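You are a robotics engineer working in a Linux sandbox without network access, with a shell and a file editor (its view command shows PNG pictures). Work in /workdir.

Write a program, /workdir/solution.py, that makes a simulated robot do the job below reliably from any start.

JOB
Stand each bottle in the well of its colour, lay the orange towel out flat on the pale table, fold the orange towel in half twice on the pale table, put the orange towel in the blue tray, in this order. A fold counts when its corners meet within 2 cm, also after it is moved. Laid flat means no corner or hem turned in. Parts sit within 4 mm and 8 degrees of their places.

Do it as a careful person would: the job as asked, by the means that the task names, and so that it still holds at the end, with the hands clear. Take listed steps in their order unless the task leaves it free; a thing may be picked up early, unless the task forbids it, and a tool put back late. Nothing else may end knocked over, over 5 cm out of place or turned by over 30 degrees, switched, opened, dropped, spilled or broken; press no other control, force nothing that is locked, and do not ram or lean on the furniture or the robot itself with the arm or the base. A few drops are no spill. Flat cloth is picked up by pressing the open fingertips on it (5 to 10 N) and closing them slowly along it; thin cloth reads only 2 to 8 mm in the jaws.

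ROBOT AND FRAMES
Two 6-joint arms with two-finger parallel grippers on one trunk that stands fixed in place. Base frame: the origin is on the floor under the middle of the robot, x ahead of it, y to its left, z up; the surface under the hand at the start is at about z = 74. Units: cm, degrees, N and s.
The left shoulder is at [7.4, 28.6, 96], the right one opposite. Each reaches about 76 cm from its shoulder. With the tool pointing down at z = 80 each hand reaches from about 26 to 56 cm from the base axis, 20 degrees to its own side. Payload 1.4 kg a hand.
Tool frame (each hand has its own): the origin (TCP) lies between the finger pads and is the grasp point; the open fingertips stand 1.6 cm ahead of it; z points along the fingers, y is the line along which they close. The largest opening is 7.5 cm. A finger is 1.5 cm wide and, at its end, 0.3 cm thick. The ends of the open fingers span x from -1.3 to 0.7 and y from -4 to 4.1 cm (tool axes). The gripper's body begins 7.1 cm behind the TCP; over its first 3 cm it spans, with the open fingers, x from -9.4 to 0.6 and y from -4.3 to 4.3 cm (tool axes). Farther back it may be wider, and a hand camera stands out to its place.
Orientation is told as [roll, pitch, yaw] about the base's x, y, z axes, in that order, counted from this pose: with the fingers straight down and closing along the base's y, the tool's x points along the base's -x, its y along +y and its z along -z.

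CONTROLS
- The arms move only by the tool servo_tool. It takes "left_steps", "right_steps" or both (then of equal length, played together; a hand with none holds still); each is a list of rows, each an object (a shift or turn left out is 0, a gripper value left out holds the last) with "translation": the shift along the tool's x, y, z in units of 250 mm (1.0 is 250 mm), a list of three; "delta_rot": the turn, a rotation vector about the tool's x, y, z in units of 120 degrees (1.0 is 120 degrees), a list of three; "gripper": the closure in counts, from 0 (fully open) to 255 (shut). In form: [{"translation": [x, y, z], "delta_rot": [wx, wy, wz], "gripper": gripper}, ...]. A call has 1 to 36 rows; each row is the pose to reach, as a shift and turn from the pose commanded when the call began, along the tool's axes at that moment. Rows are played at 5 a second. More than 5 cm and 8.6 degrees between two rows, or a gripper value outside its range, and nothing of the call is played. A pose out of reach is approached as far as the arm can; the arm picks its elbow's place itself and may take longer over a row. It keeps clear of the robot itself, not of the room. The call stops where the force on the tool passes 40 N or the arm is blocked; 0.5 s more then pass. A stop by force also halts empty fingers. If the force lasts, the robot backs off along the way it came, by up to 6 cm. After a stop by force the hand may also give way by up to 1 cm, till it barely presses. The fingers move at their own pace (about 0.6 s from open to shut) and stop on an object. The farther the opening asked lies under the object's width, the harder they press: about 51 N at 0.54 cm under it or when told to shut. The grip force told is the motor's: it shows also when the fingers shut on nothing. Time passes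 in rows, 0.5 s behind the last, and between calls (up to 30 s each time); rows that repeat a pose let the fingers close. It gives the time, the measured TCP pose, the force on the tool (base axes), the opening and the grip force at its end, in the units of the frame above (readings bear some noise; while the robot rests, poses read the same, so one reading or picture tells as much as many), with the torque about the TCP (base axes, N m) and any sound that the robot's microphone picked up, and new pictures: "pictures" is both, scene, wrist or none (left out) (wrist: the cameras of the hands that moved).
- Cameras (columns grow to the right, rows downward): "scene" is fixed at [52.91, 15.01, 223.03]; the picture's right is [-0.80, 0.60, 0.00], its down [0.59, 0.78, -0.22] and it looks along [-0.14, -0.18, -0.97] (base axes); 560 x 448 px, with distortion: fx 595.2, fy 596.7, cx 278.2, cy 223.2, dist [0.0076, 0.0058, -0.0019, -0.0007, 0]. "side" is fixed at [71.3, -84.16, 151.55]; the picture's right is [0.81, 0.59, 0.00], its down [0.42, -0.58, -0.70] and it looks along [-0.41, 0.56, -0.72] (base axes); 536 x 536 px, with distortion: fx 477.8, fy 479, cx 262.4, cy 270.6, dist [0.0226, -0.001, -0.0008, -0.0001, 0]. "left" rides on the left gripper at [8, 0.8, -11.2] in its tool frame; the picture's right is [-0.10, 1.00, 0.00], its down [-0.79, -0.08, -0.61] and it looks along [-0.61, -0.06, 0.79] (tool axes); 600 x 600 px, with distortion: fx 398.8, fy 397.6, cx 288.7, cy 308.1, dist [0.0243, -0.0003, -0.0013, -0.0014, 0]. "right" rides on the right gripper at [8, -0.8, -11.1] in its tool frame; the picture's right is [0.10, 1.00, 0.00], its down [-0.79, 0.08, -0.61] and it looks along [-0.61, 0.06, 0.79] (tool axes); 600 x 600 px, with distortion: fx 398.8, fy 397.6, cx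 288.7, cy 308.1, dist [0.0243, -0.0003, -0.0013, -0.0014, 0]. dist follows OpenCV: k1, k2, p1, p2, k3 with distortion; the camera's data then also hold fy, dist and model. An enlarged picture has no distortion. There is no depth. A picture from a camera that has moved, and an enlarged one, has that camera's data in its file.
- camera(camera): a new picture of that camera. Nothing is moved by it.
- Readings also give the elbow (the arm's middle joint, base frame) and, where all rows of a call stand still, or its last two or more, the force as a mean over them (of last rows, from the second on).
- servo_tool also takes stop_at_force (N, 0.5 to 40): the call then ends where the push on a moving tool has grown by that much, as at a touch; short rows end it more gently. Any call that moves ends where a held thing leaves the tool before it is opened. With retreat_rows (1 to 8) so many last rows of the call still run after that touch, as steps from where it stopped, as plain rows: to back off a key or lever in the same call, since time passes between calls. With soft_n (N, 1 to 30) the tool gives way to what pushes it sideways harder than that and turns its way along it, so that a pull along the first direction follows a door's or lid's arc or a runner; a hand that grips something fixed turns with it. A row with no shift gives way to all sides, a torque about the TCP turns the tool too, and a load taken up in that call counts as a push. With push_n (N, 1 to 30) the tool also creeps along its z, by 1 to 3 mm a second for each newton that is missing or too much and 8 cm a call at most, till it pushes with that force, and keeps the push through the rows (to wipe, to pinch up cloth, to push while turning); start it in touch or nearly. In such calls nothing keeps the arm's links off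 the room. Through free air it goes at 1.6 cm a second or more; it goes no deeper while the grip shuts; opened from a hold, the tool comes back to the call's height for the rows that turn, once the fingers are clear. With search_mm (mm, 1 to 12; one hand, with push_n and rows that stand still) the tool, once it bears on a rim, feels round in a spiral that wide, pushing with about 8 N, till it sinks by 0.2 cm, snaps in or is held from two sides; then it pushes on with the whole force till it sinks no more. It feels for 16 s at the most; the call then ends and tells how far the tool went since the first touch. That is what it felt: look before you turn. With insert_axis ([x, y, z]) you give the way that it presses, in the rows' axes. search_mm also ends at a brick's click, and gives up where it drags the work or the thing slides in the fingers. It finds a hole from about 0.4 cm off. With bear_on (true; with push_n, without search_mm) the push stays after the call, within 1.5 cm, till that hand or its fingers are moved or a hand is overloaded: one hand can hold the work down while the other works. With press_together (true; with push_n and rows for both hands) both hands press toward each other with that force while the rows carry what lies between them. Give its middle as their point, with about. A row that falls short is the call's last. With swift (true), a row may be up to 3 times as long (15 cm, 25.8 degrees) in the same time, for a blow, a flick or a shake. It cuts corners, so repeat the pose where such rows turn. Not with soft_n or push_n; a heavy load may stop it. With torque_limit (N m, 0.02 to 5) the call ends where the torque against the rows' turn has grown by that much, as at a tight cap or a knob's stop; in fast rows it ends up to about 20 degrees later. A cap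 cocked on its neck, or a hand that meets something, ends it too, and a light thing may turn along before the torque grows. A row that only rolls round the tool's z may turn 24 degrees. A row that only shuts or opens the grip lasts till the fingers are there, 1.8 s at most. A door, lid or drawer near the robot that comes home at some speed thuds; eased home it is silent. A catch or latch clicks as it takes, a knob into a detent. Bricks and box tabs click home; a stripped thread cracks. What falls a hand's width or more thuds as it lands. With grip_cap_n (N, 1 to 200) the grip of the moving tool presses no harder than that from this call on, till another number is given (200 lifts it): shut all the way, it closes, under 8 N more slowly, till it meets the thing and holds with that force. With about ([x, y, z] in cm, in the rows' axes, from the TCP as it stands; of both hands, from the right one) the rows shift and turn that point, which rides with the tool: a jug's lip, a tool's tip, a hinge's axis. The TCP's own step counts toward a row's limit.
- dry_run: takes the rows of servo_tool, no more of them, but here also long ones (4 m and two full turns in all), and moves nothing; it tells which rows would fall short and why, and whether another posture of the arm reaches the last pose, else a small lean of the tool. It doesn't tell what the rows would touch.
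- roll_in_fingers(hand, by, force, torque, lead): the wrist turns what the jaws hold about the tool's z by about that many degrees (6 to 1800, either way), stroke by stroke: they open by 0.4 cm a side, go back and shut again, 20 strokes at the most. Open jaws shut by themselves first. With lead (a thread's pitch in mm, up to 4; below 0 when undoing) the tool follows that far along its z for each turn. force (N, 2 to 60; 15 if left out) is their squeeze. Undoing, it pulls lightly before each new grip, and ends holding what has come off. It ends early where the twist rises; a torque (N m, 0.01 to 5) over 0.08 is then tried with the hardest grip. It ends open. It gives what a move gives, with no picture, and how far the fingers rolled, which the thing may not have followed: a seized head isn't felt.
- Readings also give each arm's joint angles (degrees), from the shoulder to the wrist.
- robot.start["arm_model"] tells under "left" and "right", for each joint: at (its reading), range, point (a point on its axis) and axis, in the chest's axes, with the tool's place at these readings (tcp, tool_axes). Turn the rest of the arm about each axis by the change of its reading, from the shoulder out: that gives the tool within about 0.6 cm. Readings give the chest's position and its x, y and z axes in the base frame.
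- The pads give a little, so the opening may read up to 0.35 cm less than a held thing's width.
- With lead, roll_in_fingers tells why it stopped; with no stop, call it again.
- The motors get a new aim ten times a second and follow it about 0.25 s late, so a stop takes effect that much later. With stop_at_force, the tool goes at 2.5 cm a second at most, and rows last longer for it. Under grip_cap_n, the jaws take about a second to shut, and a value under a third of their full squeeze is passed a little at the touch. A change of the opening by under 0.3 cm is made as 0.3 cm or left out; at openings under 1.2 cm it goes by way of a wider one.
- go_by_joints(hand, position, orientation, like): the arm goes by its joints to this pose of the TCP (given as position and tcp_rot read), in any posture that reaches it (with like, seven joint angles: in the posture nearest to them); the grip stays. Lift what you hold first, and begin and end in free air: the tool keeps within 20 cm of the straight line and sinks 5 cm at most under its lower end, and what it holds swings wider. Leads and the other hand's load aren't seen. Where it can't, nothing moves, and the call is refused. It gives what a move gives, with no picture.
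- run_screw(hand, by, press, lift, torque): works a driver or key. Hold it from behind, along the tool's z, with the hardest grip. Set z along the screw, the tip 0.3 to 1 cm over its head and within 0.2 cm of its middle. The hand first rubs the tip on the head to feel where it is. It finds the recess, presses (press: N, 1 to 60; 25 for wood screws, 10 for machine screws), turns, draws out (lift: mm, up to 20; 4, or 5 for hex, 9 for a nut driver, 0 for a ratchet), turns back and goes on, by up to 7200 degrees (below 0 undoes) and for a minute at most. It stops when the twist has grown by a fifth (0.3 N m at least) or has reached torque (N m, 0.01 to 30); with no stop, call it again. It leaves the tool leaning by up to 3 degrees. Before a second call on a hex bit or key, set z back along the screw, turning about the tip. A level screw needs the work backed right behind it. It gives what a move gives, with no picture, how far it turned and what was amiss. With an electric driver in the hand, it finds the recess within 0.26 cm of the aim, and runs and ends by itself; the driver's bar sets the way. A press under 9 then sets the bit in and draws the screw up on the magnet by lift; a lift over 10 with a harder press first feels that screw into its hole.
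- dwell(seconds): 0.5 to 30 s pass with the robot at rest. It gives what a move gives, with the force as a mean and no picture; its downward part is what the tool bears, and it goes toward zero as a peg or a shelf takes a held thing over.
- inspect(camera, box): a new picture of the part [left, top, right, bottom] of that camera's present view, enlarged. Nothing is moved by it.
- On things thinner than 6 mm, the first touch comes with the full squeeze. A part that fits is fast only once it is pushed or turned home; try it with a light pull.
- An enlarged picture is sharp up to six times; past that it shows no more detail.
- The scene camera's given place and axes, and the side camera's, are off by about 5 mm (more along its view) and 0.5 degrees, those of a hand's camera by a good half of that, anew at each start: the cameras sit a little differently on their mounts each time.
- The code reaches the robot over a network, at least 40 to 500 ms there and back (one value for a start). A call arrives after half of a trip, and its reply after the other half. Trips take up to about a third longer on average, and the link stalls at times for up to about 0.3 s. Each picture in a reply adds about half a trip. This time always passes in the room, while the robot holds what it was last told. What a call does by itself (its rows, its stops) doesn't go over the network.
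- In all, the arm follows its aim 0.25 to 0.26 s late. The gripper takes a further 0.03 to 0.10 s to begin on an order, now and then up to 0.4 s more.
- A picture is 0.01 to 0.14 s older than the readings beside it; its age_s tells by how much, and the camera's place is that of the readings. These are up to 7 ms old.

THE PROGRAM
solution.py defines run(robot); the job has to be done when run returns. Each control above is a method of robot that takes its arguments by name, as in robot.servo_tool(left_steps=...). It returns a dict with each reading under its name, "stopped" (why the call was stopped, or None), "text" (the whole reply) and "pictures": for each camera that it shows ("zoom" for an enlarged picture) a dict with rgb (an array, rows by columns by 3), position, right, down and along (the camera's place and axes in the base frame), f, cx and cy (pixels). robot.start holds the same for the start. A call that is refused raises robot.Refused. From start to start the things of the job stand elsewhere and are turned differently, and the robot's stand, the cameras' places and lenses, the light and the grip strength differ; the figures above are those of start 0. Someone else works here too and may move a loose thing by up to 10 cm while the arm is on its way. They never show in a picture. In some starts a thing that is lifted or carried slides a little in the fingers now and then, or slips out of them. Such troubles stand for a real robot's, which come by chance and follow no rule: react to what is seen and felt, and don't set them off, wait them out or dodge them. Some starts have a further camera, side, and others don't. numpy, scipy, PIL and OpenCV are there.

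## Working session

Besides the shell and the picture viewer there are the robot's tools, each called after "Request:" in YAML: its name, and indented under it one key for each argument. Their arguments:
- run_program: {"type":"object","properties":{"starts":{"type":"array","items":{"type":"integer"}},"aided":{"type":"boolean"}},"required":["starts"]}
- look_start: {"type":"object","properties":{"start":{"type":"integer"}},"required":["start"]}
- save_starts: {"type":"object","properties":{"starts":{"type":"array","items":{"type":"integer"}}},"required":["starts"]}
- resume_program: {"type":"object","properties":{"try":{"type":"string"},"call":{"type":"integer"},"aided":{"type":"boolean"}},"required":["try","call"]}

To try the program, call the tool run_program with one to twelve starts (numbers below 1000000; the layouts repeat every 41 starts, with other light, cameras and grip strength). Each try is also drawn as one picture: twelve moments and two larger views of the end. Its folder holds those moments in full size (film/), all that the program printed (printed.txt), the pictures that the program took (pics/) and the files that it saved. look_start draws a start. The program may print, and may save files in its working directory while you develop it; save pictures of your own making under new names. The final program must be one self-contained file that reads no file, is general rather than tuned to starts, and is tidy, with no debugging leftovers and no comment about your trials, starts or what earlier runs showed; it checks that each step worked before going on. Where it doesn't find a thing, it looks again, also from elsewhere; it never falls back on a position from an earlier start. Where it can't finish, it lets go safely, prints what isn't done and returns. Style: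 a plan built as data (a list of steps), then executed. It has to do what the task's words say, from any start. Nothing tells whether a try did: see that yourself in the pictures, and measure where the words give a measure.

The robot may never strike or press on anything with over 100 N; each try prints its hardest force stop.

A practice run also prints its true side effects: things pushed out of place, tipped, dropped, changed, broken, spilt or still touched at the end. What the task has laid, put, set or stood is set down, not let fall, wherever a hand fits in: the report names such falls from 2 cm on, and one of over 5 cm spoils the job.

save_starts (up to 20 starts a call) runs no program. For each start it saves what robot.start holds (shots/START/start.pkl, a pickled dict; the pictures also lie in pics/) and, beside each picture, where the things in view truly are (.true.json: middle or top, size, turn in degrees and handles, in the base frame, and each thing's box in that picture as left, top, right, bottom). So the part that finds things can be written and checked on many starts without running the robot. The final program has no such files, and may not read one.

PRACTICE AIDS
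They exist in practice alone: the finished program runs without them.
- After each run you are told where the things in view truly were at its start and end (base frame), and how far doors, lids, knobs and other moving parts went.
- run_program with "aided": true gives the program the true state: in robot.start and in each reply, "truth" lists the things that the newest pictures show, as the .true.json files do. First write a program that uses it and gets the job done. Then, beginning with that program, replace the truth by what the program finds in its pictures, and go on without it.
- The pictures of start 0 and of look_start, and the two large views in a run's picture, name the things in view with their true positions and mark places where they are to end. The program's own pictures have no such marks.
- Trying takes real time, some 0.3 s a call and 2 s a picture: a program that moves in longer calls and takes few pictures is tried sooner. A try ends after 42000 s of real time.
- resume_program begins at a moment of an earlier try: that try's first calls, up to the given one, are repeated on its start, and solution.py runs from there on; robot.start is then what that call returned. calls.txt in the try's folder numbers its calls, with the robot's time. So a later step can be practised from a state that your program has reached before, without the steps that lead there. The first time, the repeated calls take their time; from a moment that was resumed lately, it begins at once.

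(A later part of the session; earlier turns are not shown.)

Request:
run_program:
  starts: [1,10,2,13,3,9,11,6,4,12,5,7]
  aided: true

```text
start 1: the program ran to its end; ended at 417 s after 230 calls; force stops 0; side effects: none; picture: runs/070_start1/film.png
truly, at the start (base frame, cm): white bottle holder middle [42.2, 18.8, 76.3], turned 99.0 degrees; green treatment bottle middle [22.5, 14.3, 75.4], turned -95.0 degrees; blue treatment bottle middle [33.1, 31.7, 78.9], turned -95.0 degrees; yellow treatment bottle middle [32.4, 14.5, 78.9], turned 77.0 degrees; purple treatment bottle middle [23.4, 23.0, 75.4], turned -79.0 degrees; red treatment bottle middle [32.7, 26.5, 78.9], turned -95.0 degrees; orange towel middle [45.4, -12.2, 76.6], its own corners [[54.3, -11.2, 74.3], [49.4, -0.2, 74.3], [42.5, 0.2, 75.2], [36.4, -21.6, 74.3]], 23% lying open; pale table top [55.0, -29.2, 74.0], turned 90.0 degrees; towel tray top [41.8, -51.8, 74.4], turned -81.0 degrees; small project board middle [37.7, 20.8, 74.4], turned -95.0 degrees
truly, at the end (base frame, cm): white bottle holder middle [42.2, 18.8, 76.3], turned 99.0 degrees; green treatment bottle middle [22.5, 14.3, 75.4], turned -95.0 degrees; blue treatment bottle middle [33.1, 31.7, 78.9], turned -95.0 degrees; yellow treatment bottle middle [32.4, 14.5, 78.9], turned 77.0 degrees; purple treatment bottle middle [23.4, 23.0, 75.4], turned -79.0 degrees; red treatment bottle middle [32.7, 26.5, 78.9], turned -95.0 degrees; orange towel middle [41.8, -50.4, 75.6], its own corners [[30.5, -44.7, 74.7], [31.6, -45.7, 76.5], [30.4, -43.2, 75.7], [29.9, -44.3, 75.2]], 27% lying open; pale table top [55.0, -29.2, 74.0], turned 90.0 degrees; towel tray top [41.8, -51.8, 74.4],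 turned -81.0 degrees; small project board middle [37.7, 20.8, 74.4], turned -95.0 degrees; blue tray middle [41.8, -51.8, 75.7], turned -81.0 degrees
capped

start 10: the program ran to its end; ended at 337 s after 188 calls; force stops 0; side effects: drip towel is still touched; picture: runs/070_start10/film.png
truly, at the start (base frame, cm): white bottle holder middle [45.3, 24.2, 76.3], turned -90.0 degrees; green treatment bottle middle [37.9, 16.4, 78.9], turned -61.0 degrees; blue treatment bottle middle [33.8, 26.9, 78.9], turned -10.0 degrees; yellow treatment bottle middle [26.3, 10.6, 75.5], turned 97.0 degrees; purple treatment bottle middle [26.3, 31.7, 75.4], turned -89.0 degrees; red treatment bottle middle [39.5, 25.5, 78.9], turned -164.0 degrees; orange towel middle [37.0, -18.4, 76.3], its own corners [[46.6, -17.7, 74.3], [39.5, -7.4, 74.3], [29.9, -6.1, 77.4], [27.7, -29.0, 74.5]], 30% lying open; pale table top [55.0, -29.2, 74.0], turned 90.0 degrees; towel tray top [43.9, -53.8, 74.4], turned -79.0 degrees; small project board middle [40.3, 24.2, 74.4], turned -90.0 degrees; blue tray middle [43.9, -53.8, 75.7], turned -79.0 degrees
truly, at the end (base frame, cm): white bottle holder middle [45.3, 24.2, 76.3], turned -90.0 degrees; green treatment bottle middle [35.1, 12.4, 76.3], turned -31.0 degrees; blue treatment bottle middle [33.8, 26.9, 78.9], turned -10.0 degrees; yellow treatment bottle middle [26.3, 10.6, 75.5], turned 97.0 degrees; purple treatment bottle middle [26.3, 31.7, 75.4], turned -89.0 degrees; red treatment bottle middle [39.5, 25.5, 78.9], turned -164.0 degrees; orange towel middle [41.8, -12.9, 74.9], its own corners [[56.9, -4.3, 74.3], [29.1, -1.6, 74.8], [32.9, -6.2, 76.9], [57.4, -3.4, 74.6]], 48% lying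 open; pale table top [55.0, -29.2, 74.0], turned 90.0 degrees; towel tray top [43.9, -53.8, 74.4], turned -79.0 degrees; small project board middle [40.3, 24.2, 74.4], turned -90.0 degrees; blue tray middle [43.9, -53.8, 75.7], turned -79.0 degrees
capped

start 2: the program ran to its end; ended at 505 s after 289 calls; force stops 1, the hardest at 40 N; side effects: none; picture: runs/070_start2/film.png
truly, at the start (base frame, cm): white bottle holder middle [46.1, 17.3, 76.3], turned -96.0 degrees; green treatment bottle middle [37.7, 18.7, 78.9], turned -87.0 degrees; blue treatment bottle middle [24.8, 32.8, 75.4], turned -86.0 degrees; yellow treatment bottle middle [38.3, 9.1, 78.9], turned 84.0 degrees; purple treatment bottle middle [25.3, 23.3, 75.4], turned -92.0 degrees; red treatment bottle middle [44.6, 33.3, 78.9], turned -111.0 degrees; orange towel middle [39.8, -19.7, 76.1], its own corners [[49.2, -21.7, 74.3], [44.4, -11.1, 74.3], [38.6, -7.0, 76.5], [25.6, -27.2, 74.5]], 30% lying open; pale table top [55.0, -29.2, 74.0], turned 90.0 degrees; towel tray top [39.4, -49.1, 74.4], turned -108.0 degrees; small project board middle [39.7, 21.2, 74.4], turned -86.0 degrees; blue tray middle [39.4, -49.1, 75.7], turned -108.0 degrees
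truly, at the end (base frame, cm): white bottle holder middle [46.1, 17.3, 76.3], turned -96.0 degrees; green treatment bottle middle [37.7, 18.7, 78.9], turned -87.0 degrees; blue treatment bottle middle [24.8, 32.8, 75.4], turned -86.0 degrees; yellow treatment bottle middle [38.9, 3.9, 75.5], turned 82.0 degrees; purple treatment bottle middle [25.3, 23.3, 75.4], turned -92.0 degrees; red treatment bottle middle [44.6, 33.3, 78.9], turned -111.0 degrees; orange towel middle [45.3, -14.0, 74.6], its own corners [[54.5, -28.4, 74.3], [56.8, -1.0, 74.3], [57.1, -0.8, 74.9], [54.7, -29.4, 74.3]], 50% lying open; pale table top [55.0, -29.2, 74.0], turned 90.0 degrees; towel tray top [44.2, -50.4, 74.4], turned -117.0 degrees; blue tray middle [44.2, -50.4, 75.7], turned -117.0 degrees; small project board middle [39.7, 21.2, 74.4], turned -86.0 degrees
lay the towel out flat: stopped in row 3 (right hand): the force on the tool passed its limit at 40 N (the readings are from after the stop); the commanded pose is now the measured one
turn the halved towel: the towel cannot be slid from where it lies
turn the halved towel: the towel cannot be slid from where it lies
turn the halved towel: the towel cannot be slid from where it lies
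turn the halved towel: the towel cannot be slid from where it lies
turn the halved towel: the towel cannot be slid from where it lies
turn the halved towel: the towel cannot be slid from where it lies
capped

start 13: the program ran to its end; ended at 371 s after 219 calls; force stops 1, the hardest at 46 N; side effects: none; picture: runs/070_start13/film.png
truly, at the start (base frame, cm): white bottle holder middle [43.4, 20.4, 76.3], turned -91.0 degrees; green treatment bottle middle [34.6, 20.2, 78.9], turned -92.0 degrees; blue treatment bottle middle [24.7, 17.2, 75.4], turned 82.0 degrees; yellow treatment bottle middle [37.7, 25.5, 78.9], turned -84.0 degrees; purple treatment bottle middle [23.6, 27.2, 75.4], turned 89.0 degrees; red treatment bottle middle [29.8, 32.6, 78.9], turned 13.0 degrees; orange towel middle [43.4, -13.8, 76.3], its own corners [[53.1, -15.5, 74.3], [47.8, -4.5, 74.3], [40.6, -0.3, 75.6], [30.6, -23.1, 74.5]], 30% lying open; pale table top [55.0, -29.2, 74.0], turned 90.0 degrees; towel tray top [39.0, -45.3, 74.4], turned -96.0 degrees; small project board middle [38.4, 20.5, 74.4], turned -91.0 degrees; blue tray middle [39.0, -45.3, 75.7], turned -96.0 degrees
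truly, at the end (base frame, cm): white bottle holder middle [43.4, 20.4, 76.3], turned -91.0 degrees; green treatment bottle middle [34.6, 20.2, 78.9], turned -92.0 degrees; blue treatment bottle middle [24.7, 17.2, 75.4], turned 82.0 degrees; yellow treatment bottle middle [37.7, 25.5, 78.9], turned -84.0 degrees; purple treatment bottle middle [23.6, 27.2, 75.4], turned 89.0 degrees; red treatment bottle middle [29.8, 32.6, 78.9], turned 13.0 degrees; orange towel middle [49.9, -13.6, 75.2], its own corners [[58.1, -3.6, 74.3], [56.9, -4.3, 76.4], [59.9, -5.4, 75.3], [57.5, -2.8, 74.3]], 27% lying open; pale table top [55.0, -29.2, 74.0], turned 90.0 degrees; towel tray top [39.0, -45.3, 74.4], turned -96.0 degrees; small project board middle [38.4, 20.5, 74.4], turned -91.0 degrees; blue tray middle [39.0, -45.3, 75.7], turned -96.0 degrees
lay the towel out flat: the towel's corners are out of reach
capped

start 3: the program ran to its end; ended at 364 s after 205 calls; force stops 0; side effects: none; picture: runs/070_start3/film.png
truly, at the start (base frame, cm): white bottle holder middle [40.6, 24.0, 76.3], turned -78.0 degrees; green treatment bottle middle [36.4, 7.2, 78.9], turned 128.0 degrees; blue treatment bottle middle [28.3, 33.6, 75.4], turned -8.0 degrees; yellow treatment bottle middle [28.9, 14.8, 78.9], turned 100.0 degrees; purple treatment bottle middle [42.7, 7.7, 78.9], turned 132.0 degrees; red treatment bottle middle [30.5, 21.4, 78.9], turned -98.0 degrees; orange towel middle [38.9, -24.3, 76.2], its own corners [[48.3, -25.7, 74.3], [42.6, -15.4, 74.3], [36.8, -11.0, 74.3], [25.9, -32.5, 74.5]], 29% lying open; pale table top [55.0, -34.3, 74.0], turned 90.0 degrees; towel tray top [47.6, -54.4, 74.4], turned -116.0 degrees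; small project board middle [35.2, 15.5, 74.4], turned -98.0 degrees; blue tray middle [47.6, -54.4, 75.7], turned -116.0 degrees
truly, at the end (base frame, cm): white bottle holder middle [40.6, 24.0, 76.3], turned -78.0 degrees; green treatment bottle middle [36.4, 7.2, 78.9], turned 128.0 degrees; blue treatment bottle middle [28.3, 33.6, 75.4], turned -8.0 degrees; yellow treatment bottle middle [28.9, 14.8, 78.9], turned 100.0 degrees; purple treatment bottle middle [42.7, 7.7, 78.9], turned 132.0 degrees; red treatment bottle middle [30.5, 21.4, 78.9], turned -98.0 degrees; orange towel middle [43.5, -21.6, 74.6], its own corners [[47.9, -38.7, 74.3], [58.0, -11.9, 74.6], [57.8, -11.2, 75.0], [49.4, -39.0, 74.4]], 50% lying open; pale table top [55.0, -34.3, 74.0], turned 90.0 degrees; towel tray top [47.6, -54.4, 74.4], turned -116.0 degrees; blue tray middle [47.6, -54.4, 75.7], turned -116.0 degrees; small project board middle [35.2, 15.5, 74.4], turned -98.0 degrees
turn the halved towel: the towel cannot be slid from where it lies
turn the halved towel: the towel cannot be slid from where it lies
turn the halved towel: the towel cannot be slid from where it lies
turn the halved towel: the towel cannot be slid from where it lies
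turn the halved towel: the towel cannot be slid from where it lies
turn the halved towel: the towel cannot be slid from where it lies
turn the halved towel: the towel cannot be slid from where it lies
turn the halved towel: the towel cannot be slid from where it lies
turn the halved towel: the towel cannot be slid from where it lies
turn the halved towel: the towel cannot be slid from where it lies
Not done: turn the halved towel; fold the towel in half again; put the towel in the tray

start 9: the program ran to its end; ended at 505 s after 256 calls; force stops 0; side effects: none; picture: runs/070_start9/film.png
truly, at the start (base frame, cm): white bottle holder middle [39.9, 16.7, 76.3], turned -88.0 degrees; green treatment bottle middle [29.6, 11.1, 78.9], turned -88.0 degrees; blue treatment bottle middle [25.7, 20.1, 78.9], turned -21.0 degrees; yellow treatment bottle middle [30.8, 3.9, 78.9], turned 156.0 degrees; purple treatment bottle middle [31.0, 19.9, 78.9], turned 99.0 degrees; red treatment bottle middle [20.6, 8.6, 75.4], turned 91.0 degrees; orange towel middle [32.2, -23.2, 76.2], its own corners [[41.1, -23.7, 74.3], [34.7, -13.2, 74.3], [26.4, -10.9, 77.2], [22.1, -33.0, 74.3]], 29% lying open; pale table top [50.0, -34.3, 74.0], turned 90.0 degrees; towel tray top [37.1, -58.0, 74.4], turned -65.0 degrees; small project board middle [34.9, 16.5, 74.4], turned -88.0 degrees; blue tray middle [37.1, -58.0, 75.7], turned -65.0 degrees
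truly, at the end (base frame, cm): white bottle holder middle [39.9, 16.7, 76.3], turned -88.0 degrees; green treatment bottle middle [29.6, 11.1, 78.9], turned -88.0 degrees; blue treatment bottle middle [25.7, 20.1, 78.9], turned -21.0 degrees; yellow treatment bottle middle [30.8, 3.9, 78.9], turned 156.0 degrees; purple treatment bottle middle [31.0, 19.9, 78.9], turned 99.0 degrees; red treatment bottle middle [20.6, 8.6, 75.4], turned 91.0 degrees; orange towel middle [44.5, -20.3, 74.6], its own corners [[52.7, -34.4, 75.4], [56.3, -6.9, 74.3], [56.9, -8.8, 76.0], [52.8, -36.9, 75.3]], 50% lying open; pale table top [50.0, -34.3, 74.0], turned 90.0 degrees; towel tray top [37.1, -58.0, 74.4], turned -65.0 degrees; blue tray middle [37.1, -58.0, 75.7], turned -65.0 degrees; small project board middle [34.9, 16.5, 74.4], turned -88.0 degrees
lay the towel out flat: the towel's corners are out of reach
turn the halved towel: the towel cannot be slid from where it lies
turn the halved towel: the towel cannot be slid from where it lies
turn the halved towel: the towel cannot be slid from where it lies
turn the halved towel: the towel cannot be slid from where it lies
capped

start 11: the program ran to its end; ended at 340 s after 189 calls; force stops 0; side effects: none; picture: runs/070_start11/film.png
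truly, at the start (base frame, cm): white bottle holder middle [42.6, 19.4, 76.3], turned -87.0 degrees; green treatment bottle middle [28.9, 15.6, 78.9], turned -141.0 degrees; blue treatment bottle middle [31.6, 30.8, 78.9], turned 25.0 degrees; yellow treatment bottle middle [32.7, 8.4, 78.9], turned -87.0 degrees; purple treatment bottle middle [36.7, 17.8, 78.9], turned 15.0 degrees; red treatment bottle middle [30.2, 23.9, 78.9], turned 21.0 degrees; orange towel middle [38.7, -17.5, 76.5], its own corners [[47.2, -16.7, 74.3], [39.1, -7.1, 74.3], [38.0, -8.1, 76.3], [30.3, -28.1, 74.3]], 23% lying open; pale table top [55.0, -29.2, 74.0], turned 90.0 degrees; towel tray top [48.2, -51.1, 74.4], turned -78.0 degrees; small project board middle [37.6, 19.1, 74.4], turned -87.0 degrees
truly, at the end (base frame, cm): white bottle holder middle [42.6, 19.4, 76.3], turned -87.0 degrees; green treatment bottle middle [28.9, 15.6, 78.9], turned -141.0 degrees; blue treatment bottle middle [31.6, 30.8, 78.9], turned 25.0 degrees; yellow treatment bottle middle [32.7, 8.4, 78.9], turned -87.0 degrees; purple treatment bottle middle [36.7, 17.8, 78.9], turned 15.0 degrees; red treatment bottle middle [30.2, 23.9, 78.9], turned 21.0 degrees; orange towel middle [45.2, -17.9, 74.6], its own corners [[53.6, -32.1, 74.3], [56.5, -3.9, 74.3], [57.9, -6.3, 74.9], [53.8, -34.6, 74.4]], 51% lying open; pale table top [55.0, -29.2, 74.0], turned 90.0 degrees; towel tray top [48.2, -51.3, 74.4], turned -78.0 degrees; small project board middle [37.6, 19.1, 74.4], turned -87.0 degrees
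turn the halved towel: the towel cannot be slid from where it lies
turn the halved towel: the towel cannot be slid from where it lies
turn the halved towel: the towel cannot be slid from where it lies
turn the halved towel: the towel cannot be slid from where it lies
turn the halved towel: the towel cannot be slid from where it lies
turn the halved towel: the towel cannot be slid from where it lies
turn the halved towel: the towel cannot be slid from where it lies
turn the halved towel: the towel cannot be slid from where it lies
turn the halved towel: the towel cannot be slid from where it lies
turn the halved towel: the towel cannot be slid from where it lies
Not done: turn the halved towel; fold the towel in half again; put the towel in the tray

start 6: the program ran to its end; ended at 397 s after 238 calls; force stops 0; side effects: none; picture: runs/070_start6/film.png
truly, at the start (base frame, cm): white bottle holder middle [46.3, 24.2, 76.3], turned 96.0 degrees; green treatment bottle middle [36.6, 36.8, 78.9], turned 87.0 degrees; blue treatment bottle middle [36.1, 49.4, 75.5], turned 172.0 degrees; yellow treatment bottle middle [35.8, 21.3, 78.9], turned -87.0 degrees; purple treatment bottle middle [44.2, 42.6, 78.9], turned 178.0 degrees; red treatment bottle middle [37.2, 43.8, 78.9], turned -112.0 degrees; orange towel middle [46.3, -8.6, 76.3], its own corners [[55.5, -7.9, 74.3], [47.2, 1.2, 74.3], [38.4, 1.6, 78.1], [38.9, -21.4, 74.4]], 27% lying open; pale table top [55.0, -19.2, 74.0], turned 90.0 degrees; towel tray top [45.7, -39.9, 74.4], turned -110.0 degrees; small project board middle [40.7, 32.0, 74.4], turned -87.0 degrees; blue tray middle [45.7, -39.9, 75.7], turned -110.0 degrees
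truly, at the end (base frame, cm): white bottle holder middle [46.3, 24.2, 76.3], turned 96.0 degrees; green treatment bottle middle [36.6, 36.8, 78.9], turned 87.0 degrees; blue treatment bottle middle [36.1, 49.4, 75.5], turned 172.0 degrees; yellow treatment bottle middle [35.8, 21.3, 78.9], turned -87.0 degrees; purple treatment bottle middle [44.2, 42.6, 78.9], turned 178.0 degrees; red treatment bottle middle [37.2, 43.8, 78.9], turned -112.0 degrees; orange towel middle [46.9, -11.8, 74.6], its own corners [[53.6, -27.4, 74.4], [60.0, -0.1, 74.3], [60.6, -0.9, 75.1], [53.9, -28.5, 74.3]], 50% lying open; pale table top [55.0, -19.2, 74.0], turned 90.0 degrees; towel tray top [45.5, -41.1, 74.4], turned -110.0 degrees; blue tray middle [45.5, -41.1, 75.7], turned -110.0 degrees; small project board middle [40.7, 32.0, 74.4], turned -87.0 degrees; folded teal t-shirt middle [37.9, -81.9, 76.9], turned -89.0 degrees; folded teal t-shirt middle [39.6, -81.4, 74.9], turned -91.0 degrees
lay the towel out flat: the towel's corners are out of reach
turn the halved towel: the towel cannot be slid from where it lies
turn the halved towel: the towel cannot be slid from where it lies
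turn the halved towel: the towel cannot be slid from where it lies
turn the halved towel: the towel cannot be slid from where it lies
turn the halved towel: the towel cannot be slid from where it lies
turn the halved towel: the towel cannot be slid from where it lies
turn the halved towel: the towel cannot be slid from where it lies
turn the halved towel: the towel cannot be slid from where it lies
turn the halved towel: the towel cannot be slid from where it lies
turn the halved towel: the towel cannot be slid from where it lies
Not done: turn the halved towel; fold the towel in half again; put the towel in the tray

start 4: the program ran to its end; ended at 393 s after 210 calls; force stops 0; side effects: none; picture: runs/070_start4/film.png
truly, at the start (base frame, cm): white bottle holder middle [44.4, 22.1, 76.3], turned -88.0 degrees; green treatment bottle middle [30.7, 33.8, 78.9], turned -176.0 degrees; blue treatment bottle middle [37.3, 33.7, 78.9], turned 178.0 degrees; yellow treatment bottle middle [25.8, 12.1, 75.4], turned -90.0 degrees; purple treatment bottle middle [25.0, 21.0, 75.4], turned -89.0 degrees; red treatment bottle middle [38.7, 18.8, 78.9], turned 2.0 degrees; orange towel middle [48.8, -18.5, 76.2], its own corners [[57.8, -18.0, 74.3], [49.9, -8.6, 74.3], [44.1, -5.4, 75.5], [37.6, -28.9, 74.5]], 30% lying open; pale table top [55.0, -29.2, 74.0], turned 90.0 degrees; towel tray top [39.5, -53.4, 74.4], turned -112.0 degrees; small project board middle [39.4, 22.0, 74.4], turned -88.0 degrees
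truly, at the end (base frame, cm): white bottle holder middle [44.4, 22.1, 76.3], turned -88.0 degrees; green treatment bottle middle [30.7, 33.8, 78.9], turned -176.0 degrees; blue treatment bottle middle [37.3, 33.7, 78.9], turned 178.0 degrees; yellow treatment bottle middle [25.8, 12.1, 75.4], turned -90.0 degrees; purple treatment bottle middle [25.0, 21.0, 75.4], turned -89.0 degrees; red treatment bottle middle [38.7, 18.8, 78.9], turned 2.0 degrees; orange towel middle [43.2, -12.3, 74.7], its own corners [[59.7, -4.9, 74.3], [32.3, -0.7, 75.7], [28.9, -0.9, 74.3], [58.2, -3.6, 74.3]], 49% lying open; pale table top [55.0, -29.2, 74.0], turned 90.0 degrees; towel tray top [39.5, -53.4, 74.4], turned -112.0 degrees; blue tray middle [39.5, -53.4, 75.7], turned -112.0 degrees; small project board middle [39.4, 22.0, 74.4], turned -88.0 degrees
capped

start 12: the program ran to its end; ended at 370 s after 187 calls; force stops 0; side effects: towel tray was pushed out of place; drip towel is still touched; picture: runs/070_start12/film.png
truly, at the start (base frame, cm): white bottle holder middle [44.7, 19.0, 76.3], turned -92.0 degrees; green treatment bottle middle [34.0, 14.2, 78.9], turned -92.0 degrees; blue treatment bottle middle [35.8, 36.8, 75.4], turned -174.0 degrees; yellow treatment bottle middle [33.8, 9.0, 78.9], turned -92.0 degrees; purple treatment bottle middle [34.2, 19.4, 78.9], turned -92.0 degrees; red treatment bottle middle [25.9, 32.1, 75.4], turned -93.0 degrees; orange towel middle [43.6, -19.0, 76.2], its own corners [[52.9, -18.7, 74.3], [46.9, -7.7, 74.3], [40.5, -5.7, 74.7], [32.1, -26.5, 74.5]], 29% lying open; pale table top [55.0, -29.2, 74.0], turned 90.0 degrees; towel tray top [37.3, -43.7, 74.4], turned -111.0 degrees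; blue tray middle [37.3, -43.7, 75.7], turned -111.0 degrees; small project board middle [39.7, 19.2, 74.4], turned -92.0 degrees
truly, at the end (base frame, cm): white bottle holder middle [44.7, 19.0, 76.3], turned -92.0 degrees; green treatment bottle middle [34.0, 14.2, 78.9], turned -92.0 degrees; blue treatment bottle middle [35.8, 36.8, 75.4], turned -174.0 degrees; yellow treatment bottle middle [33.8, 9.0, 78.9], turned -92.0 degrees; purple treatment bottle middle [34.2, 19.4, 78.9], turned -92.0 degrees; red treatment bottle middle [25.9, 32.1, 75.4], turned -93.0 degrees; orange towel middle [45.4, -15.8, 74.9], its own corners [[54.3, -31.7, 74.6], [57.4, -3.4, 75.5], [56.7, -1.7, 74.4], [54.5, -31.0, 74.3]], 47% lying open; pale table top [55.0, -29.2, 74.0], turned 90.0 degrees; towel tray top [34.9, -49.1, 74.4], turned -111.0 degrees; blue tray middle [34.9, -49.1, 75.7], turned -111.0 degrees; small project board middle [39.7, 19.2, 74.4], turned -92.0 degrees
capped

start 5: the program ran to its end; ended at 365 s after 198 calls; force stops 0; side effects: none; picture: runs/070_start5/film.png
truly, at the start (base frame, cm): white bottle holder middle [46.7, 17.2, 76.3], turned 84.0 degrees; green treatment bottle middle [37.3, 15.7, 78.9], turned -4.0 degrees; blue treatment bottle middle [29.0, 34.2, 78.9], turned 99.0 degrees; yellow treatment bottle middle [23.8, 18.9, 75.4], turned 87.0 degrees; purple treatment bottle middle [32.3, 5.8, 75.4], turned 1.0 degrees; red treatment bottle middle [22.9, 27.0, 75.4], turned -88.0 degrees; orange towel middle [43.9, -14.3, 76.3], its own corners [[53.4, -16.0, 74.3], [47.9, -5.4, 74.3], [41.7, -1.5, 74.3], [32.6, -25.2, 74.4]], 29% lying open; pale table top [55.0, -29.2, 74.0], turned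 90.0 degrees; towel tray top [40.7, -42.1, 74.4], turned -84.0 degrees; small project board middle [38.2, 22.9, 74.4], turned -89.0 degrees; blue tray middle [40.7, -42.1, 75.7], turned -84.0 degrees
truly, at the end (base frame, cm): white bottle holder middle [46.7, 17.2, 76.3], turned 84.0 degrees; green treatment bottle middle [37.3, 15.7, 78.9], turned -4.0 degrees; blue treatment bottle middle [29.0, 34.2, 78.9], turned 99.0 degrees; yellow treatment bottle middle [23.8, 18.9, 75.4], turned 87.0 degrees; purple treatment bottle middle [32.3, 5.8, 75.4], turned 1.0 degrees; red treatment bottle middle [22.9, 27.0, 75.4], turned -88.0 degrees; orange towel middle [44.7, -18.2, 74.8], its own corners [[55.2, -29.2, 74.3], [55.4, -4.4, 74.6], [55.5, -4.7, 75.1], [55.4, -29.4, 74.8]], 44% lying open; pale table top [55.0, -29.2, 74.0], turned 90.0 degrees; towel tray top [41.1, -42.7, 74.4], turned -86.0 degrees; small project board middle [38.2, 22.9, 74.4], turned -89.0 degrees; blue tray middle [41.1, -42.7, 75.7], turned -86.0 degrees
lay the towel out flat: the towel's corners are out of reach
ease the upper layer: the towel's hem is out of reach
ease the upper layer: the towel's hem is out of reach
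ease the upper layer: the towel's hem is out of reach
ease the upper layer: the towel's hem is out of reach
ease the upper layer: the towel's hem is out of reach
ease the upper layer: the towel's hem is out of reach
ease the upper layer: the towel's hem is out of reach
ease the upper layer: the towel's hem is out of reach
ease the upper layer: the towel's hem is out of reach
Not done: ease the upper layer; turn the halved towel; fold the towel in half again; put the towel in the tray

start 7: the program ran to its end; ended at 386 s after 206 calls; force stops 0; side effects: none; picture: runs/070_start7/film.png
truly, at the start (base frame, cm): white bottle holder middle [42.7, 35.1, 76.3], turned -106.0 degrees; green treatment bottle middle [45.7, 15.0, 78.9], turned -13.0 degrees; blue treatment bottle middle [23.2, 35.1, 75.4], turned -89.0 degrees; yellow treatment bottle middle [23.2, 19.1, 75.4], turned 93.0 degrees; purple treatment bottle middle [34.3, 10.3, 78.9], turned -41.0 degrees; red treatment bottle middle [32.0, 28.0, 78.9], turned -87.0 degrees; orange towel middle [42.6, -12.8, 76.1], its own corners [[52.1, -14.5, 74.3], [46.8, -3.7, 74.3], [40.5, 0.1, 76.6], [30.2, -21.7, 74.5]], 30% lying open; pale table top [55.0, -29.2, 74.0], turned 90.0 degrees; towel tray top [38.4, -48.6, 74.4], turned -89.0 degrees; small project board middle [37.8, 23.1, 74.4], turned -87.0 degrees; blue tray middle [38.4, -48.6, 75.7], turned -89.0 degrees
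truly, at the end (base frame, cm): white bottle holder middle [42.7, 35.1, 76.3], turned -106.0 degrees; green treatment bottle middle [45.7, 15.0, 78.9], turned -13.0 degrees; blue treatment bottle middle [23.2, 35.1, 75.4], turned -89.0 degrees; yellow treatment bottle middle [23.2, 19.1, 75.4], turned 93.0 degrees; purple treatment bottle middle [34.3, 10.3, 78.9], turned -41.0 degrees; red treatment bottle middle [32.0, 28.0, 78.9], turned -87.0 degrees; orange towel middle [44.7, -17.5, 74.7], its own corners [[52.5, -32.0, 74.9], [57.6, -5.8, 74.4], [58.0, -6.0, 75.0], [52.4, -33.7, 74.3]], 49% lying open; pale table top [55.0, -29.2, 74.0], turned 90.0 degrees; towel tray top [38.4, -48.6, 74.4], turned -89.0 degrees; blue tray middle [38.4, -48.6, 75.7], turned -89.0 degrees; small project board middle [37.8, 23.1, 74.4], turned -87.0 degrees
turn the halved towel: the towel cannot be slid from where it lies
turn the halved towel: the towel cannot be slid from where it lies
turn the halved towel: the towel cannot be slid from where it lies
turn the halved towel: the towel cannot be slid from where it lies
turn the halved towel: the towel cannot be slid from where it lies
turn the halved towel: the towel cannot be slid from where it lies
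turn the halved towel: the towel cannot be slid from where it lies
turn the halved towel: the towel cannot be slid from where it lies
turn the halved towel: the towel cannot be slid from where it lies
turn the halved towel: the towel cannot be slid from where it lies
Not done: turn the halved towel; fold the towel in half again; put the towel in the tray
```

```bash
cd /workdir && for d in runs/070_*; do echo "== $d $(grep -o 'VARIANT.*' $d/log.txt | cut -c1-50)"; grep -E 'STEP (fold|ease|turn|put|lay)|HALF|\] ease|tipped' $d/log.txt | awk '!(/STEP turn/ && !/ 1$/)' | tail -n 22 | grep -v 'STEP lay' | cut -c1-150; done
```

```text
== runs/070_start1 VARIANT {'ease': [(60, 1.5, 0)], 'stretch': 0.6, '
[97 197s] STEP fold the towel in half 1
[122 240s] HALF aL 0.7 aR 1.0 bL -0.7 bR -0.6 z [0.9 0.4 0.9 0.9]
[122 240s] STEP ease the upper layer 1
[122 240s] ease 0.06 -1.2 [ 0.11  0.11 -0.99] pitch 54 1.5 0
[128 254s] eased 0.81 [3.98 2.89 1.05]
[130 256s] tipped [ 51.09 -24.64  74.87]
[139 267s] HALF aL 0.8 aR 0.8 bL -0.6 bR -0.0 z [0.9 0.4 0.7 0.3]
[139 267s] STEP ease the upper layer 2
[139 267s] ease 0.06 -0.58 [ 0.1   0.11 -0.99] pitch 54 1.5 0
[145 280s] eased 1.16 [3.9  2.98 0.94]
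[147 282s] tipped [ 50.92 -24.64  75.03]
[156 294s] HALF aL 0.7 aR 0.7 bL -0.6 bR 0.2 z [0.9 0.4 0.8 0.3]
[156 294s] STEP ease the upper layer 3
[156 294s] ease 0.06 -0.26 [ 0.1   0.11 -0.99] pitch 54 1.5 0
[162 307s] eased 0.73 [4.15 2.98 0.95]
[164 310s] tipped [ 51.35 -24.65  74.9 ]
[173 321s] HALF aL 0.8 aR 0.4 bL -0.4 bR 0.9 z [0.9 0.4 0.5 0.3]
[173 321s] STEP turn the halved towel 1
[182 344s] STEP fold the towel in half again 1
[206 379s] STEP put the towel in the tray 1
== runs/070_start10 VARIANT {'ease': [(60, 1.5, 0)], 'stretch': 0.6, '
[97 191s] STEP fold the towel in half 1
[123 229s] HALF aL 0.5 aR 1.1 bL -0.3 bR -0.4 z [0.9 0.3 1.3 0.9]
[123 229s] STEP ease the upper layer 1
[123 229s] ease 0.06 0.74 [ 0.1   0.11 -0.99] pitch 54 1.5 0
[129 242s] eased 0.78 [4.4  3.46 0.62]
[131 244s] tipped [ 51.18 -21.91  74.77]
[140 255s] HALF aL 0.6 aR 0.8 bL -0.3 bR -0.4 z [0.9 0.3 0.4 0.3]
[140 255s] STEP ease the upper layer 2
[140 255s] ease 0.06 1.54 [ 0.1   0.12 -0.99] pitch 54 1.5 0
[146 266s] eased 0.78 [4.67 3.49 0.64]
[148 269s] tipped [ 50.67 -22.25  74.77]
[157 279s] HALF aL 0.6 aR 1.0 bL -0.3 bR -0.1 z [0.9 0.3 0.5 0.3]
[157 279s] STEP ease the upper layer 3
[157 279s] ease 0.06 1.4 [ 0.1   0.12 -0.99] pitch 54 1.5 0
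[163 292s] eased 0.78 [4.08 3.01 0.54]
[165 294s] tipped [ 51.47 -22.62  74.91]
[174 304s] HALF aL 0.6 aR 0.7 bL -0.2 bR 0.8 z [0.9 0.3 0.5 0.3]
[174 304s] STEP turn the halved towel 1
== runs/070_start11 VARIANT {'ease': [(60, 2.0, 2.5)], 'stretch': 0.6,
[97 192s] STEP fold the towel in half 1
[123 231s] HALF aL 0.1 aR 0.7 bL -0.0 bR -0.5 z [0.9 0.3 1.2 1.1]
[123 231s] STEP ease the upper layer 1
[123 231s] ease 2.06 -1.16 [ 0.31  0.11 -0.94] pitch 48 2.0 2.5
[129 243s] eased 1.22 [4.61 2.47 1.04]
[132 247s] tipped [ 51.28 -27.14  75.81]
[141 257s] HALF aL 0.4 aR 0.4 bL 0.5 bR 0.3 z [0.9 0.3 1.2 0.3]
[141 257s] STEP ease the upper layer 2
[141 257s] ease 3.61 -1.99 [ 0.11  0.11 -0.99] pitch 45 2.0 2.5
[147 268s] eased 0.81 [4.07 2.9  0.88]
[150 272s] tipped [ 51.3  -29.52  75.95]
[159 282s] HALF aL 1.6 aR 0.4 bL 2.3 bR 2.5 z [0.9 0.3 0.4 0.3]
[159 282s] STEP turn the halved towel 1
== runs/070_start12 VARIANT {'ease': [(56, 4, 2.5)], 'stretch': 0.6, '
[138 284s] STEP fold the towel in half 1
[164 328s] HALF aL 0.3 aR 0.7 bL 0.3 bR -0.0 z [1.4 0.3 1.1 0.4]
[164 328s] STEP ease the upper layer 1
[164 328s] ease 0.06 -3.83 [ 0.11  0.11 -0.99] pitch 50 4 2.5
[170 341s] eased 0.76 [4.57 3.31 0.55]
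[173 346s] tipped [ 50.52 -26.86  77.98]
[182 357s] HALF aL 0.8 aR -0.2 bL 1.7 bR 0.7 z [1.5 0.4 0.6 0.3]
== runs/070_start13 VARIANT {'ease': [(60, 1.5, 0)], 'stretch': 0.6, '
[108 203s] STEP fold the towel in half 1
[134 239s] HALF aL -1.6 aR 0.7 bL -1.3 bR -1.7 z [1.1 0.3 1.  0.3]
[134 239s] STEP ease the upper layer 1
[134 239s] ease 0.22 0.5 [ 0.1   0.11 -0.99] pitch 54 1.5 0
[140 252s] eased 0.84 [4.12 2.88 0.26]
[142 254s] tipped [ 50.73 -22.2   74.95]
[151 264s] HALF aL -1.4 aR 0.5 bL -1.4 bR -0.8 z [1.2 0.3 0.7 0.3]
[151 264s] STEP ease the upper layer 2
[151 264s] ease 0.06 3.02 [ 0.1   0.12 -0.99] pitch 54 1.5 0
[157 276s] eased 0.69 [4.38 3.65 0.33]
[159 278s] tipped [ 51.   -21.56  75.19]
[168 289s] HALF aL -1.3 aR 0.8 bL -0.8 bR -0.7 z [1.3 0.3 0.5 0.3]
[168 289s] STEP ease the upper layer 3
[168 289s] ease 0.06 3.25 [ 0.1   0.12 -0.99] pitch 54 1.5 0
[174 301s] eased 0.84 [4.54 3.53 0.34]
[176 303s] tipped [ 51.2  -21.65  74.75]
[185 314s] HALF aL -1.2 aR 0.6 bL -0.7 bR -0.5 z [1.3 0.3 0.3 0.3]
[185 314s] STEP turn the halved towel 1
[194 336s] STEP fold the towel in half again 1
== runs/070_start2 VARIANT {'ease': [(60, 1.5, 0)], 'stretch': 0.6, '
[211 388s] STEP fold the towel in half 1
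[237 424s] HALF aL 0.3 aR 0.5 bL -0.2 bR -0.6 z [0.9 0.3 0.8 0.9]
[237 424s] STEP ease the upper layer 1
[237 424s] ease 0.06 -5.74 [ 0.11  0.1  -0.99] pitch 54 1.5 0
[243 435s] eased 0.86 [4.58 3.58 0.47]
[245 437s] tipped [ 51.04 -25.89  74.75]
[254 446s] HALF aL 0.3 aR 0.6 bL -0.2 bR 0.1 z [0.9 0.3 0.7 0.3]
[254 446s] STEP ease the upper layer 2
[254 446s] ease 0.06 -5.47 [ 0.11  0.1  -0.99] pitch 54 1.5 0
[260 457s] eased 0.59 [4.19 3.14 0.39]
[262 460s] tipped [ 50.96 -26.67  75.05]
[271 469s] HALF aL 0.3 aR 0.3 bL -0.2 bR 1.0 z [0.9 0.3 0.3 0.3]
[271 469s] STEP turn the halved towel 1
== runs/070_start3 VARIANT {'ease': [(60, 2.0, 2.5)], 'stretch': 0.6,
[97 190s] STEP fold the towel in half 1
[121 227s] HALF aL -1.5 aR 1.3 bL -2.3 bR -2.1 z [0.4 1.  0.5 0.3]
[121 227s] STEP ease the upper layer 1
[121 227s] ease 3.68 -8.66 [ 0.12  0.1  -0.99] pitch 45 2.0 2.5
[127 240s] eased 0.7 [4.76 3.33 0.41]
[130 243s] tipped [ 49.14 -29.63  76.01]
[139 254s] HALF aL -1.0 aR 2.4 bL -1.7 bR -1.0 z [0.7 0.9 0.6 0.3]
[139 254s] STEP ease the upper layer 2
[139 254s] ease 3.68 -8.39 [ 0.12  0.1  -0.99] pitch 45 2.0 2.5
[145 265s] eased 0.75 [3.94 2.99 0.45]
[148 269s] tipped [ 49.74 -30.98  75.93]
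[157 280s] HALF aL -0.5 aR 2.0 bL -0.9 bR -0.7 z [0.9 0.8 0.3 0.3]
[157 280s] STEP ease the upper layer 3
[157 280s] ease 4.35 -12.03 [ 0.13  0.09 -0.99] pitch 45 2.0 2.5
[163 292s] eased 0.77 [3.84 3.16 0.48]
[166 296s] tipped [ 49.25 -32.35  75.95]
[175 306s] HALF aL -0.4 aR 1.5 bL -0.6 bR -0.1 z [1.  0.6 0.4 0.3]
[175 306s] STEP turn the halved towel 1
== runs/070_start4 VARIANT {'ease': [(56, 4, 2.5)], 'stretch': 0.6, '
[157 310s] STEP fold the towel in half 1
[183 346s] HALF aL -0.4 aR 0.1 bL 1.0 bR 0.7 z [1.8 0.3 0.8 0.3]
[183 346s] STEP ease the upper layer 1
[183 346s] ease 0.06 -2.96 [ 0.11  0.11 -0.99] pitch 50 4 2.5
[189 358s] eased 0.7 [4.16 2.75 0.67]
[192 361s] tipped [ 50.46 -25.48  77.93]
[201 372s] HALF aL 0.4 aR -1.1 bL 3.2 bR 1.3 z [1.9 0.3 0.3 0.3]
[201 372s] STEP turn the halved towel 1
== runs/070_start5 VARIANT {'ease': [(56, 4, 2.5)], 'stretch': 0.6, '
[119 249s] STEP fold the towel in half 1
[144 295s] HALF aL -0.0 aR -0.1 bL 0.1 bR -0.3 z [1.2 0.6 1.  0.5]
[144 295s] STEP ease the upper layer 1
[144 295s] ease 0.62 0.79 [ 0.21  0.12 -0.97] pitch 50 4 2.5
[150 309s] eased 0.84 [4.37 2.64 1.1 ]
[153 313s] tipped [ 52.62 -30.59  77.83]
[162 325s] HALF aL 0.1 aR 0.2 bL 0.3 bR -0.0 z [1.1 0.6 0.9 0.3]
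[162 325s] STEP ease the upper layer 2
[165 328s] STEP ease the upper layer 3
[168 330s] STEP ease the upper layer 4
[171 332s] STEP ease the upper layer 5
[174 334s] STEP ease the upper layer 6
[177 337s] STEP ease the upper layer 7
[180 339s] STEP ease the upper layer 8
[183 341s] STEP ease the upper layer 9
[186 343s] STEP ease the upper layer 10
[189 346s] STEP put the tray back 1
== runs/070_start6 VARIANT {'ease': [(60, 2.0, 2.5)], 'stretch': 0.6,
[120 218s] STEP fold the towel in half 1
[145 252s] HALF aL -0.0 aR 0.8 bL -0.7 bR -0.9 z [0.8 0.3 0.6 0.3]
[145 252s] STEP ease the upper layer 1
[145 252s] ease 0.06 -1.74 [ 0.11  0.11 -0.99] pitch 54 2.0 2.5
[151 263s] eased 1.24 [4.19 2.82 0.63]
[154 266s] tipped [ 51.39 -20.67  75.77]
[163 276s] HALF aL 0.4 aR 0.8 bL -0.0 bR 0.0 z [1.  0.3 0.6 0.3]
[163 276s] STEP ease the upper layer 2
[163 276s] ease 0.83 -4.89 [ 0.11  0.1  -0.99] pitch 54 2.0 2.5
[169 287s] eased 0.82 [4.25 3.46 0.7 ]
[172 291s] tipped [ 50.84 -22.49  75.95]
[181 301s] HALF aL 0.4 aR 1.0 bL -0.1 bR 0.0 z [0.9 0.3 0.4 0.3]
[181 301s] STEP ease the upper layer 3
[181 301s] ease 3.43 -8.82 [ 0.12  0.1  -0.99] pitch 45 2.0 2.5
[187 312s] eased 0.66 [4.38 3.29 0.6 ]
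[190 315s] tipped [ 50.68 -24.3   75.76]
[199 325s] HALF aL 0.8 aR 0.5 bL 0.6 bR 1.0 z [1.1 0.3 0.3 0.4]
[199 325s] STEP turn the halved towel 1
[229 382s] STEP put the tray back 1
== runs/070_start7 VARIANT {'ease': [(56, 4, 2.5)], 'stretch': 0.6, '
[96 198s] STEP fold the towel in half 1
[122 238s] HALF aL 0.4 aR 0.6 bL -0.2 bR -0.6 z [1.1 0.5 0.5 0.3]
[122 238s] STEP ease the upper layer 1
[122 238s] ease 0.06 -2.61 [ 0.11  0.11 -0.99] pitch 50 4 2.5
[128 252s] eased 1.0 [4.2  3.21 0.81]
[131 256s] tipped [ 50.29 -25.85  77.93]
[140 267s] HALF aL 0.4 aR 0.5 bL -0.1 bR -0.1 z [1.1 0.5 0.8 0.3]
[140 267s] STEP ease the upper layer 2
[140 267s] ease 0.06 -5.83 [ 0.11  0.1  -0.99] pitch 50 4 2.5
[146 279s] eased 0.83 [4.22 3.35 0.75]
[149 284s] tipped [ 50.71 -27.79  77.91]
[158 294s] HALF aL 0.3 aR 0.9 bL -0.0 bR 0.1 z [1.1 0.5 0.7 0.3]
[158 294s] STEP ease the upper layer 3
[158 294s] ease 0.71 -11.42 [ 0.22  0.07 -0.97] pitch 50 4 2.5
[164 307s] eased 0.61 [3.86 2.39 0.74]
[167 312s] tipped [ 50.69 -30.48  77.86]
[176 322s] HALF aL 0.4 aR 0.2 bL 0.1 bR 1.7 z [1.  0.4 0.3 0.9]
[176 322s] STEP turn the halved towel 1
== runs/070_start9 VARIANT {'ease': [(60, 2.0, 2.5)], 'stretch': 0.6,
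[182 375s] STEP fold the towel in half 1
[208 419s] HALF aL -0.2 aR -0.2 bL -0.2 bR -0.7 z [1.8 0.3 1.9 0.3]
[208 419s] STEP ease the upper layer 1
[208 419s] ease 0.14 -1.98 [ 0.11  0.11 -0.99] pitch 54 2.0 2.5
[214 433s] eased 1.25 [4.3  2.88 0.67]
[217 437s] tipped [ 50.72 -30.52  76.11]
[226 448s] HALF aL 0.1 aR 0.0 bL 0.4 bR 0.4 z [1.8 0.3 1.1 0.3]
[226 448s] STEP ease the upper layer 2
[226 448s] ease 1.05 -4.53 [ 0.11  0.1  -0.99] pitch 54 2.0 2.5
[232 462s] eased 0.66 [4.32 3.03 0.75]
[235 466s] tipped [ 50.44 -32.16  76.1 ]
[244 477s] HALF aL 0.8 aR 0.4 bL 1.8 bR 2.5 z [2.  0.3 1.3 1.4]
[244 477s] STEP turn the halved towel 1
```

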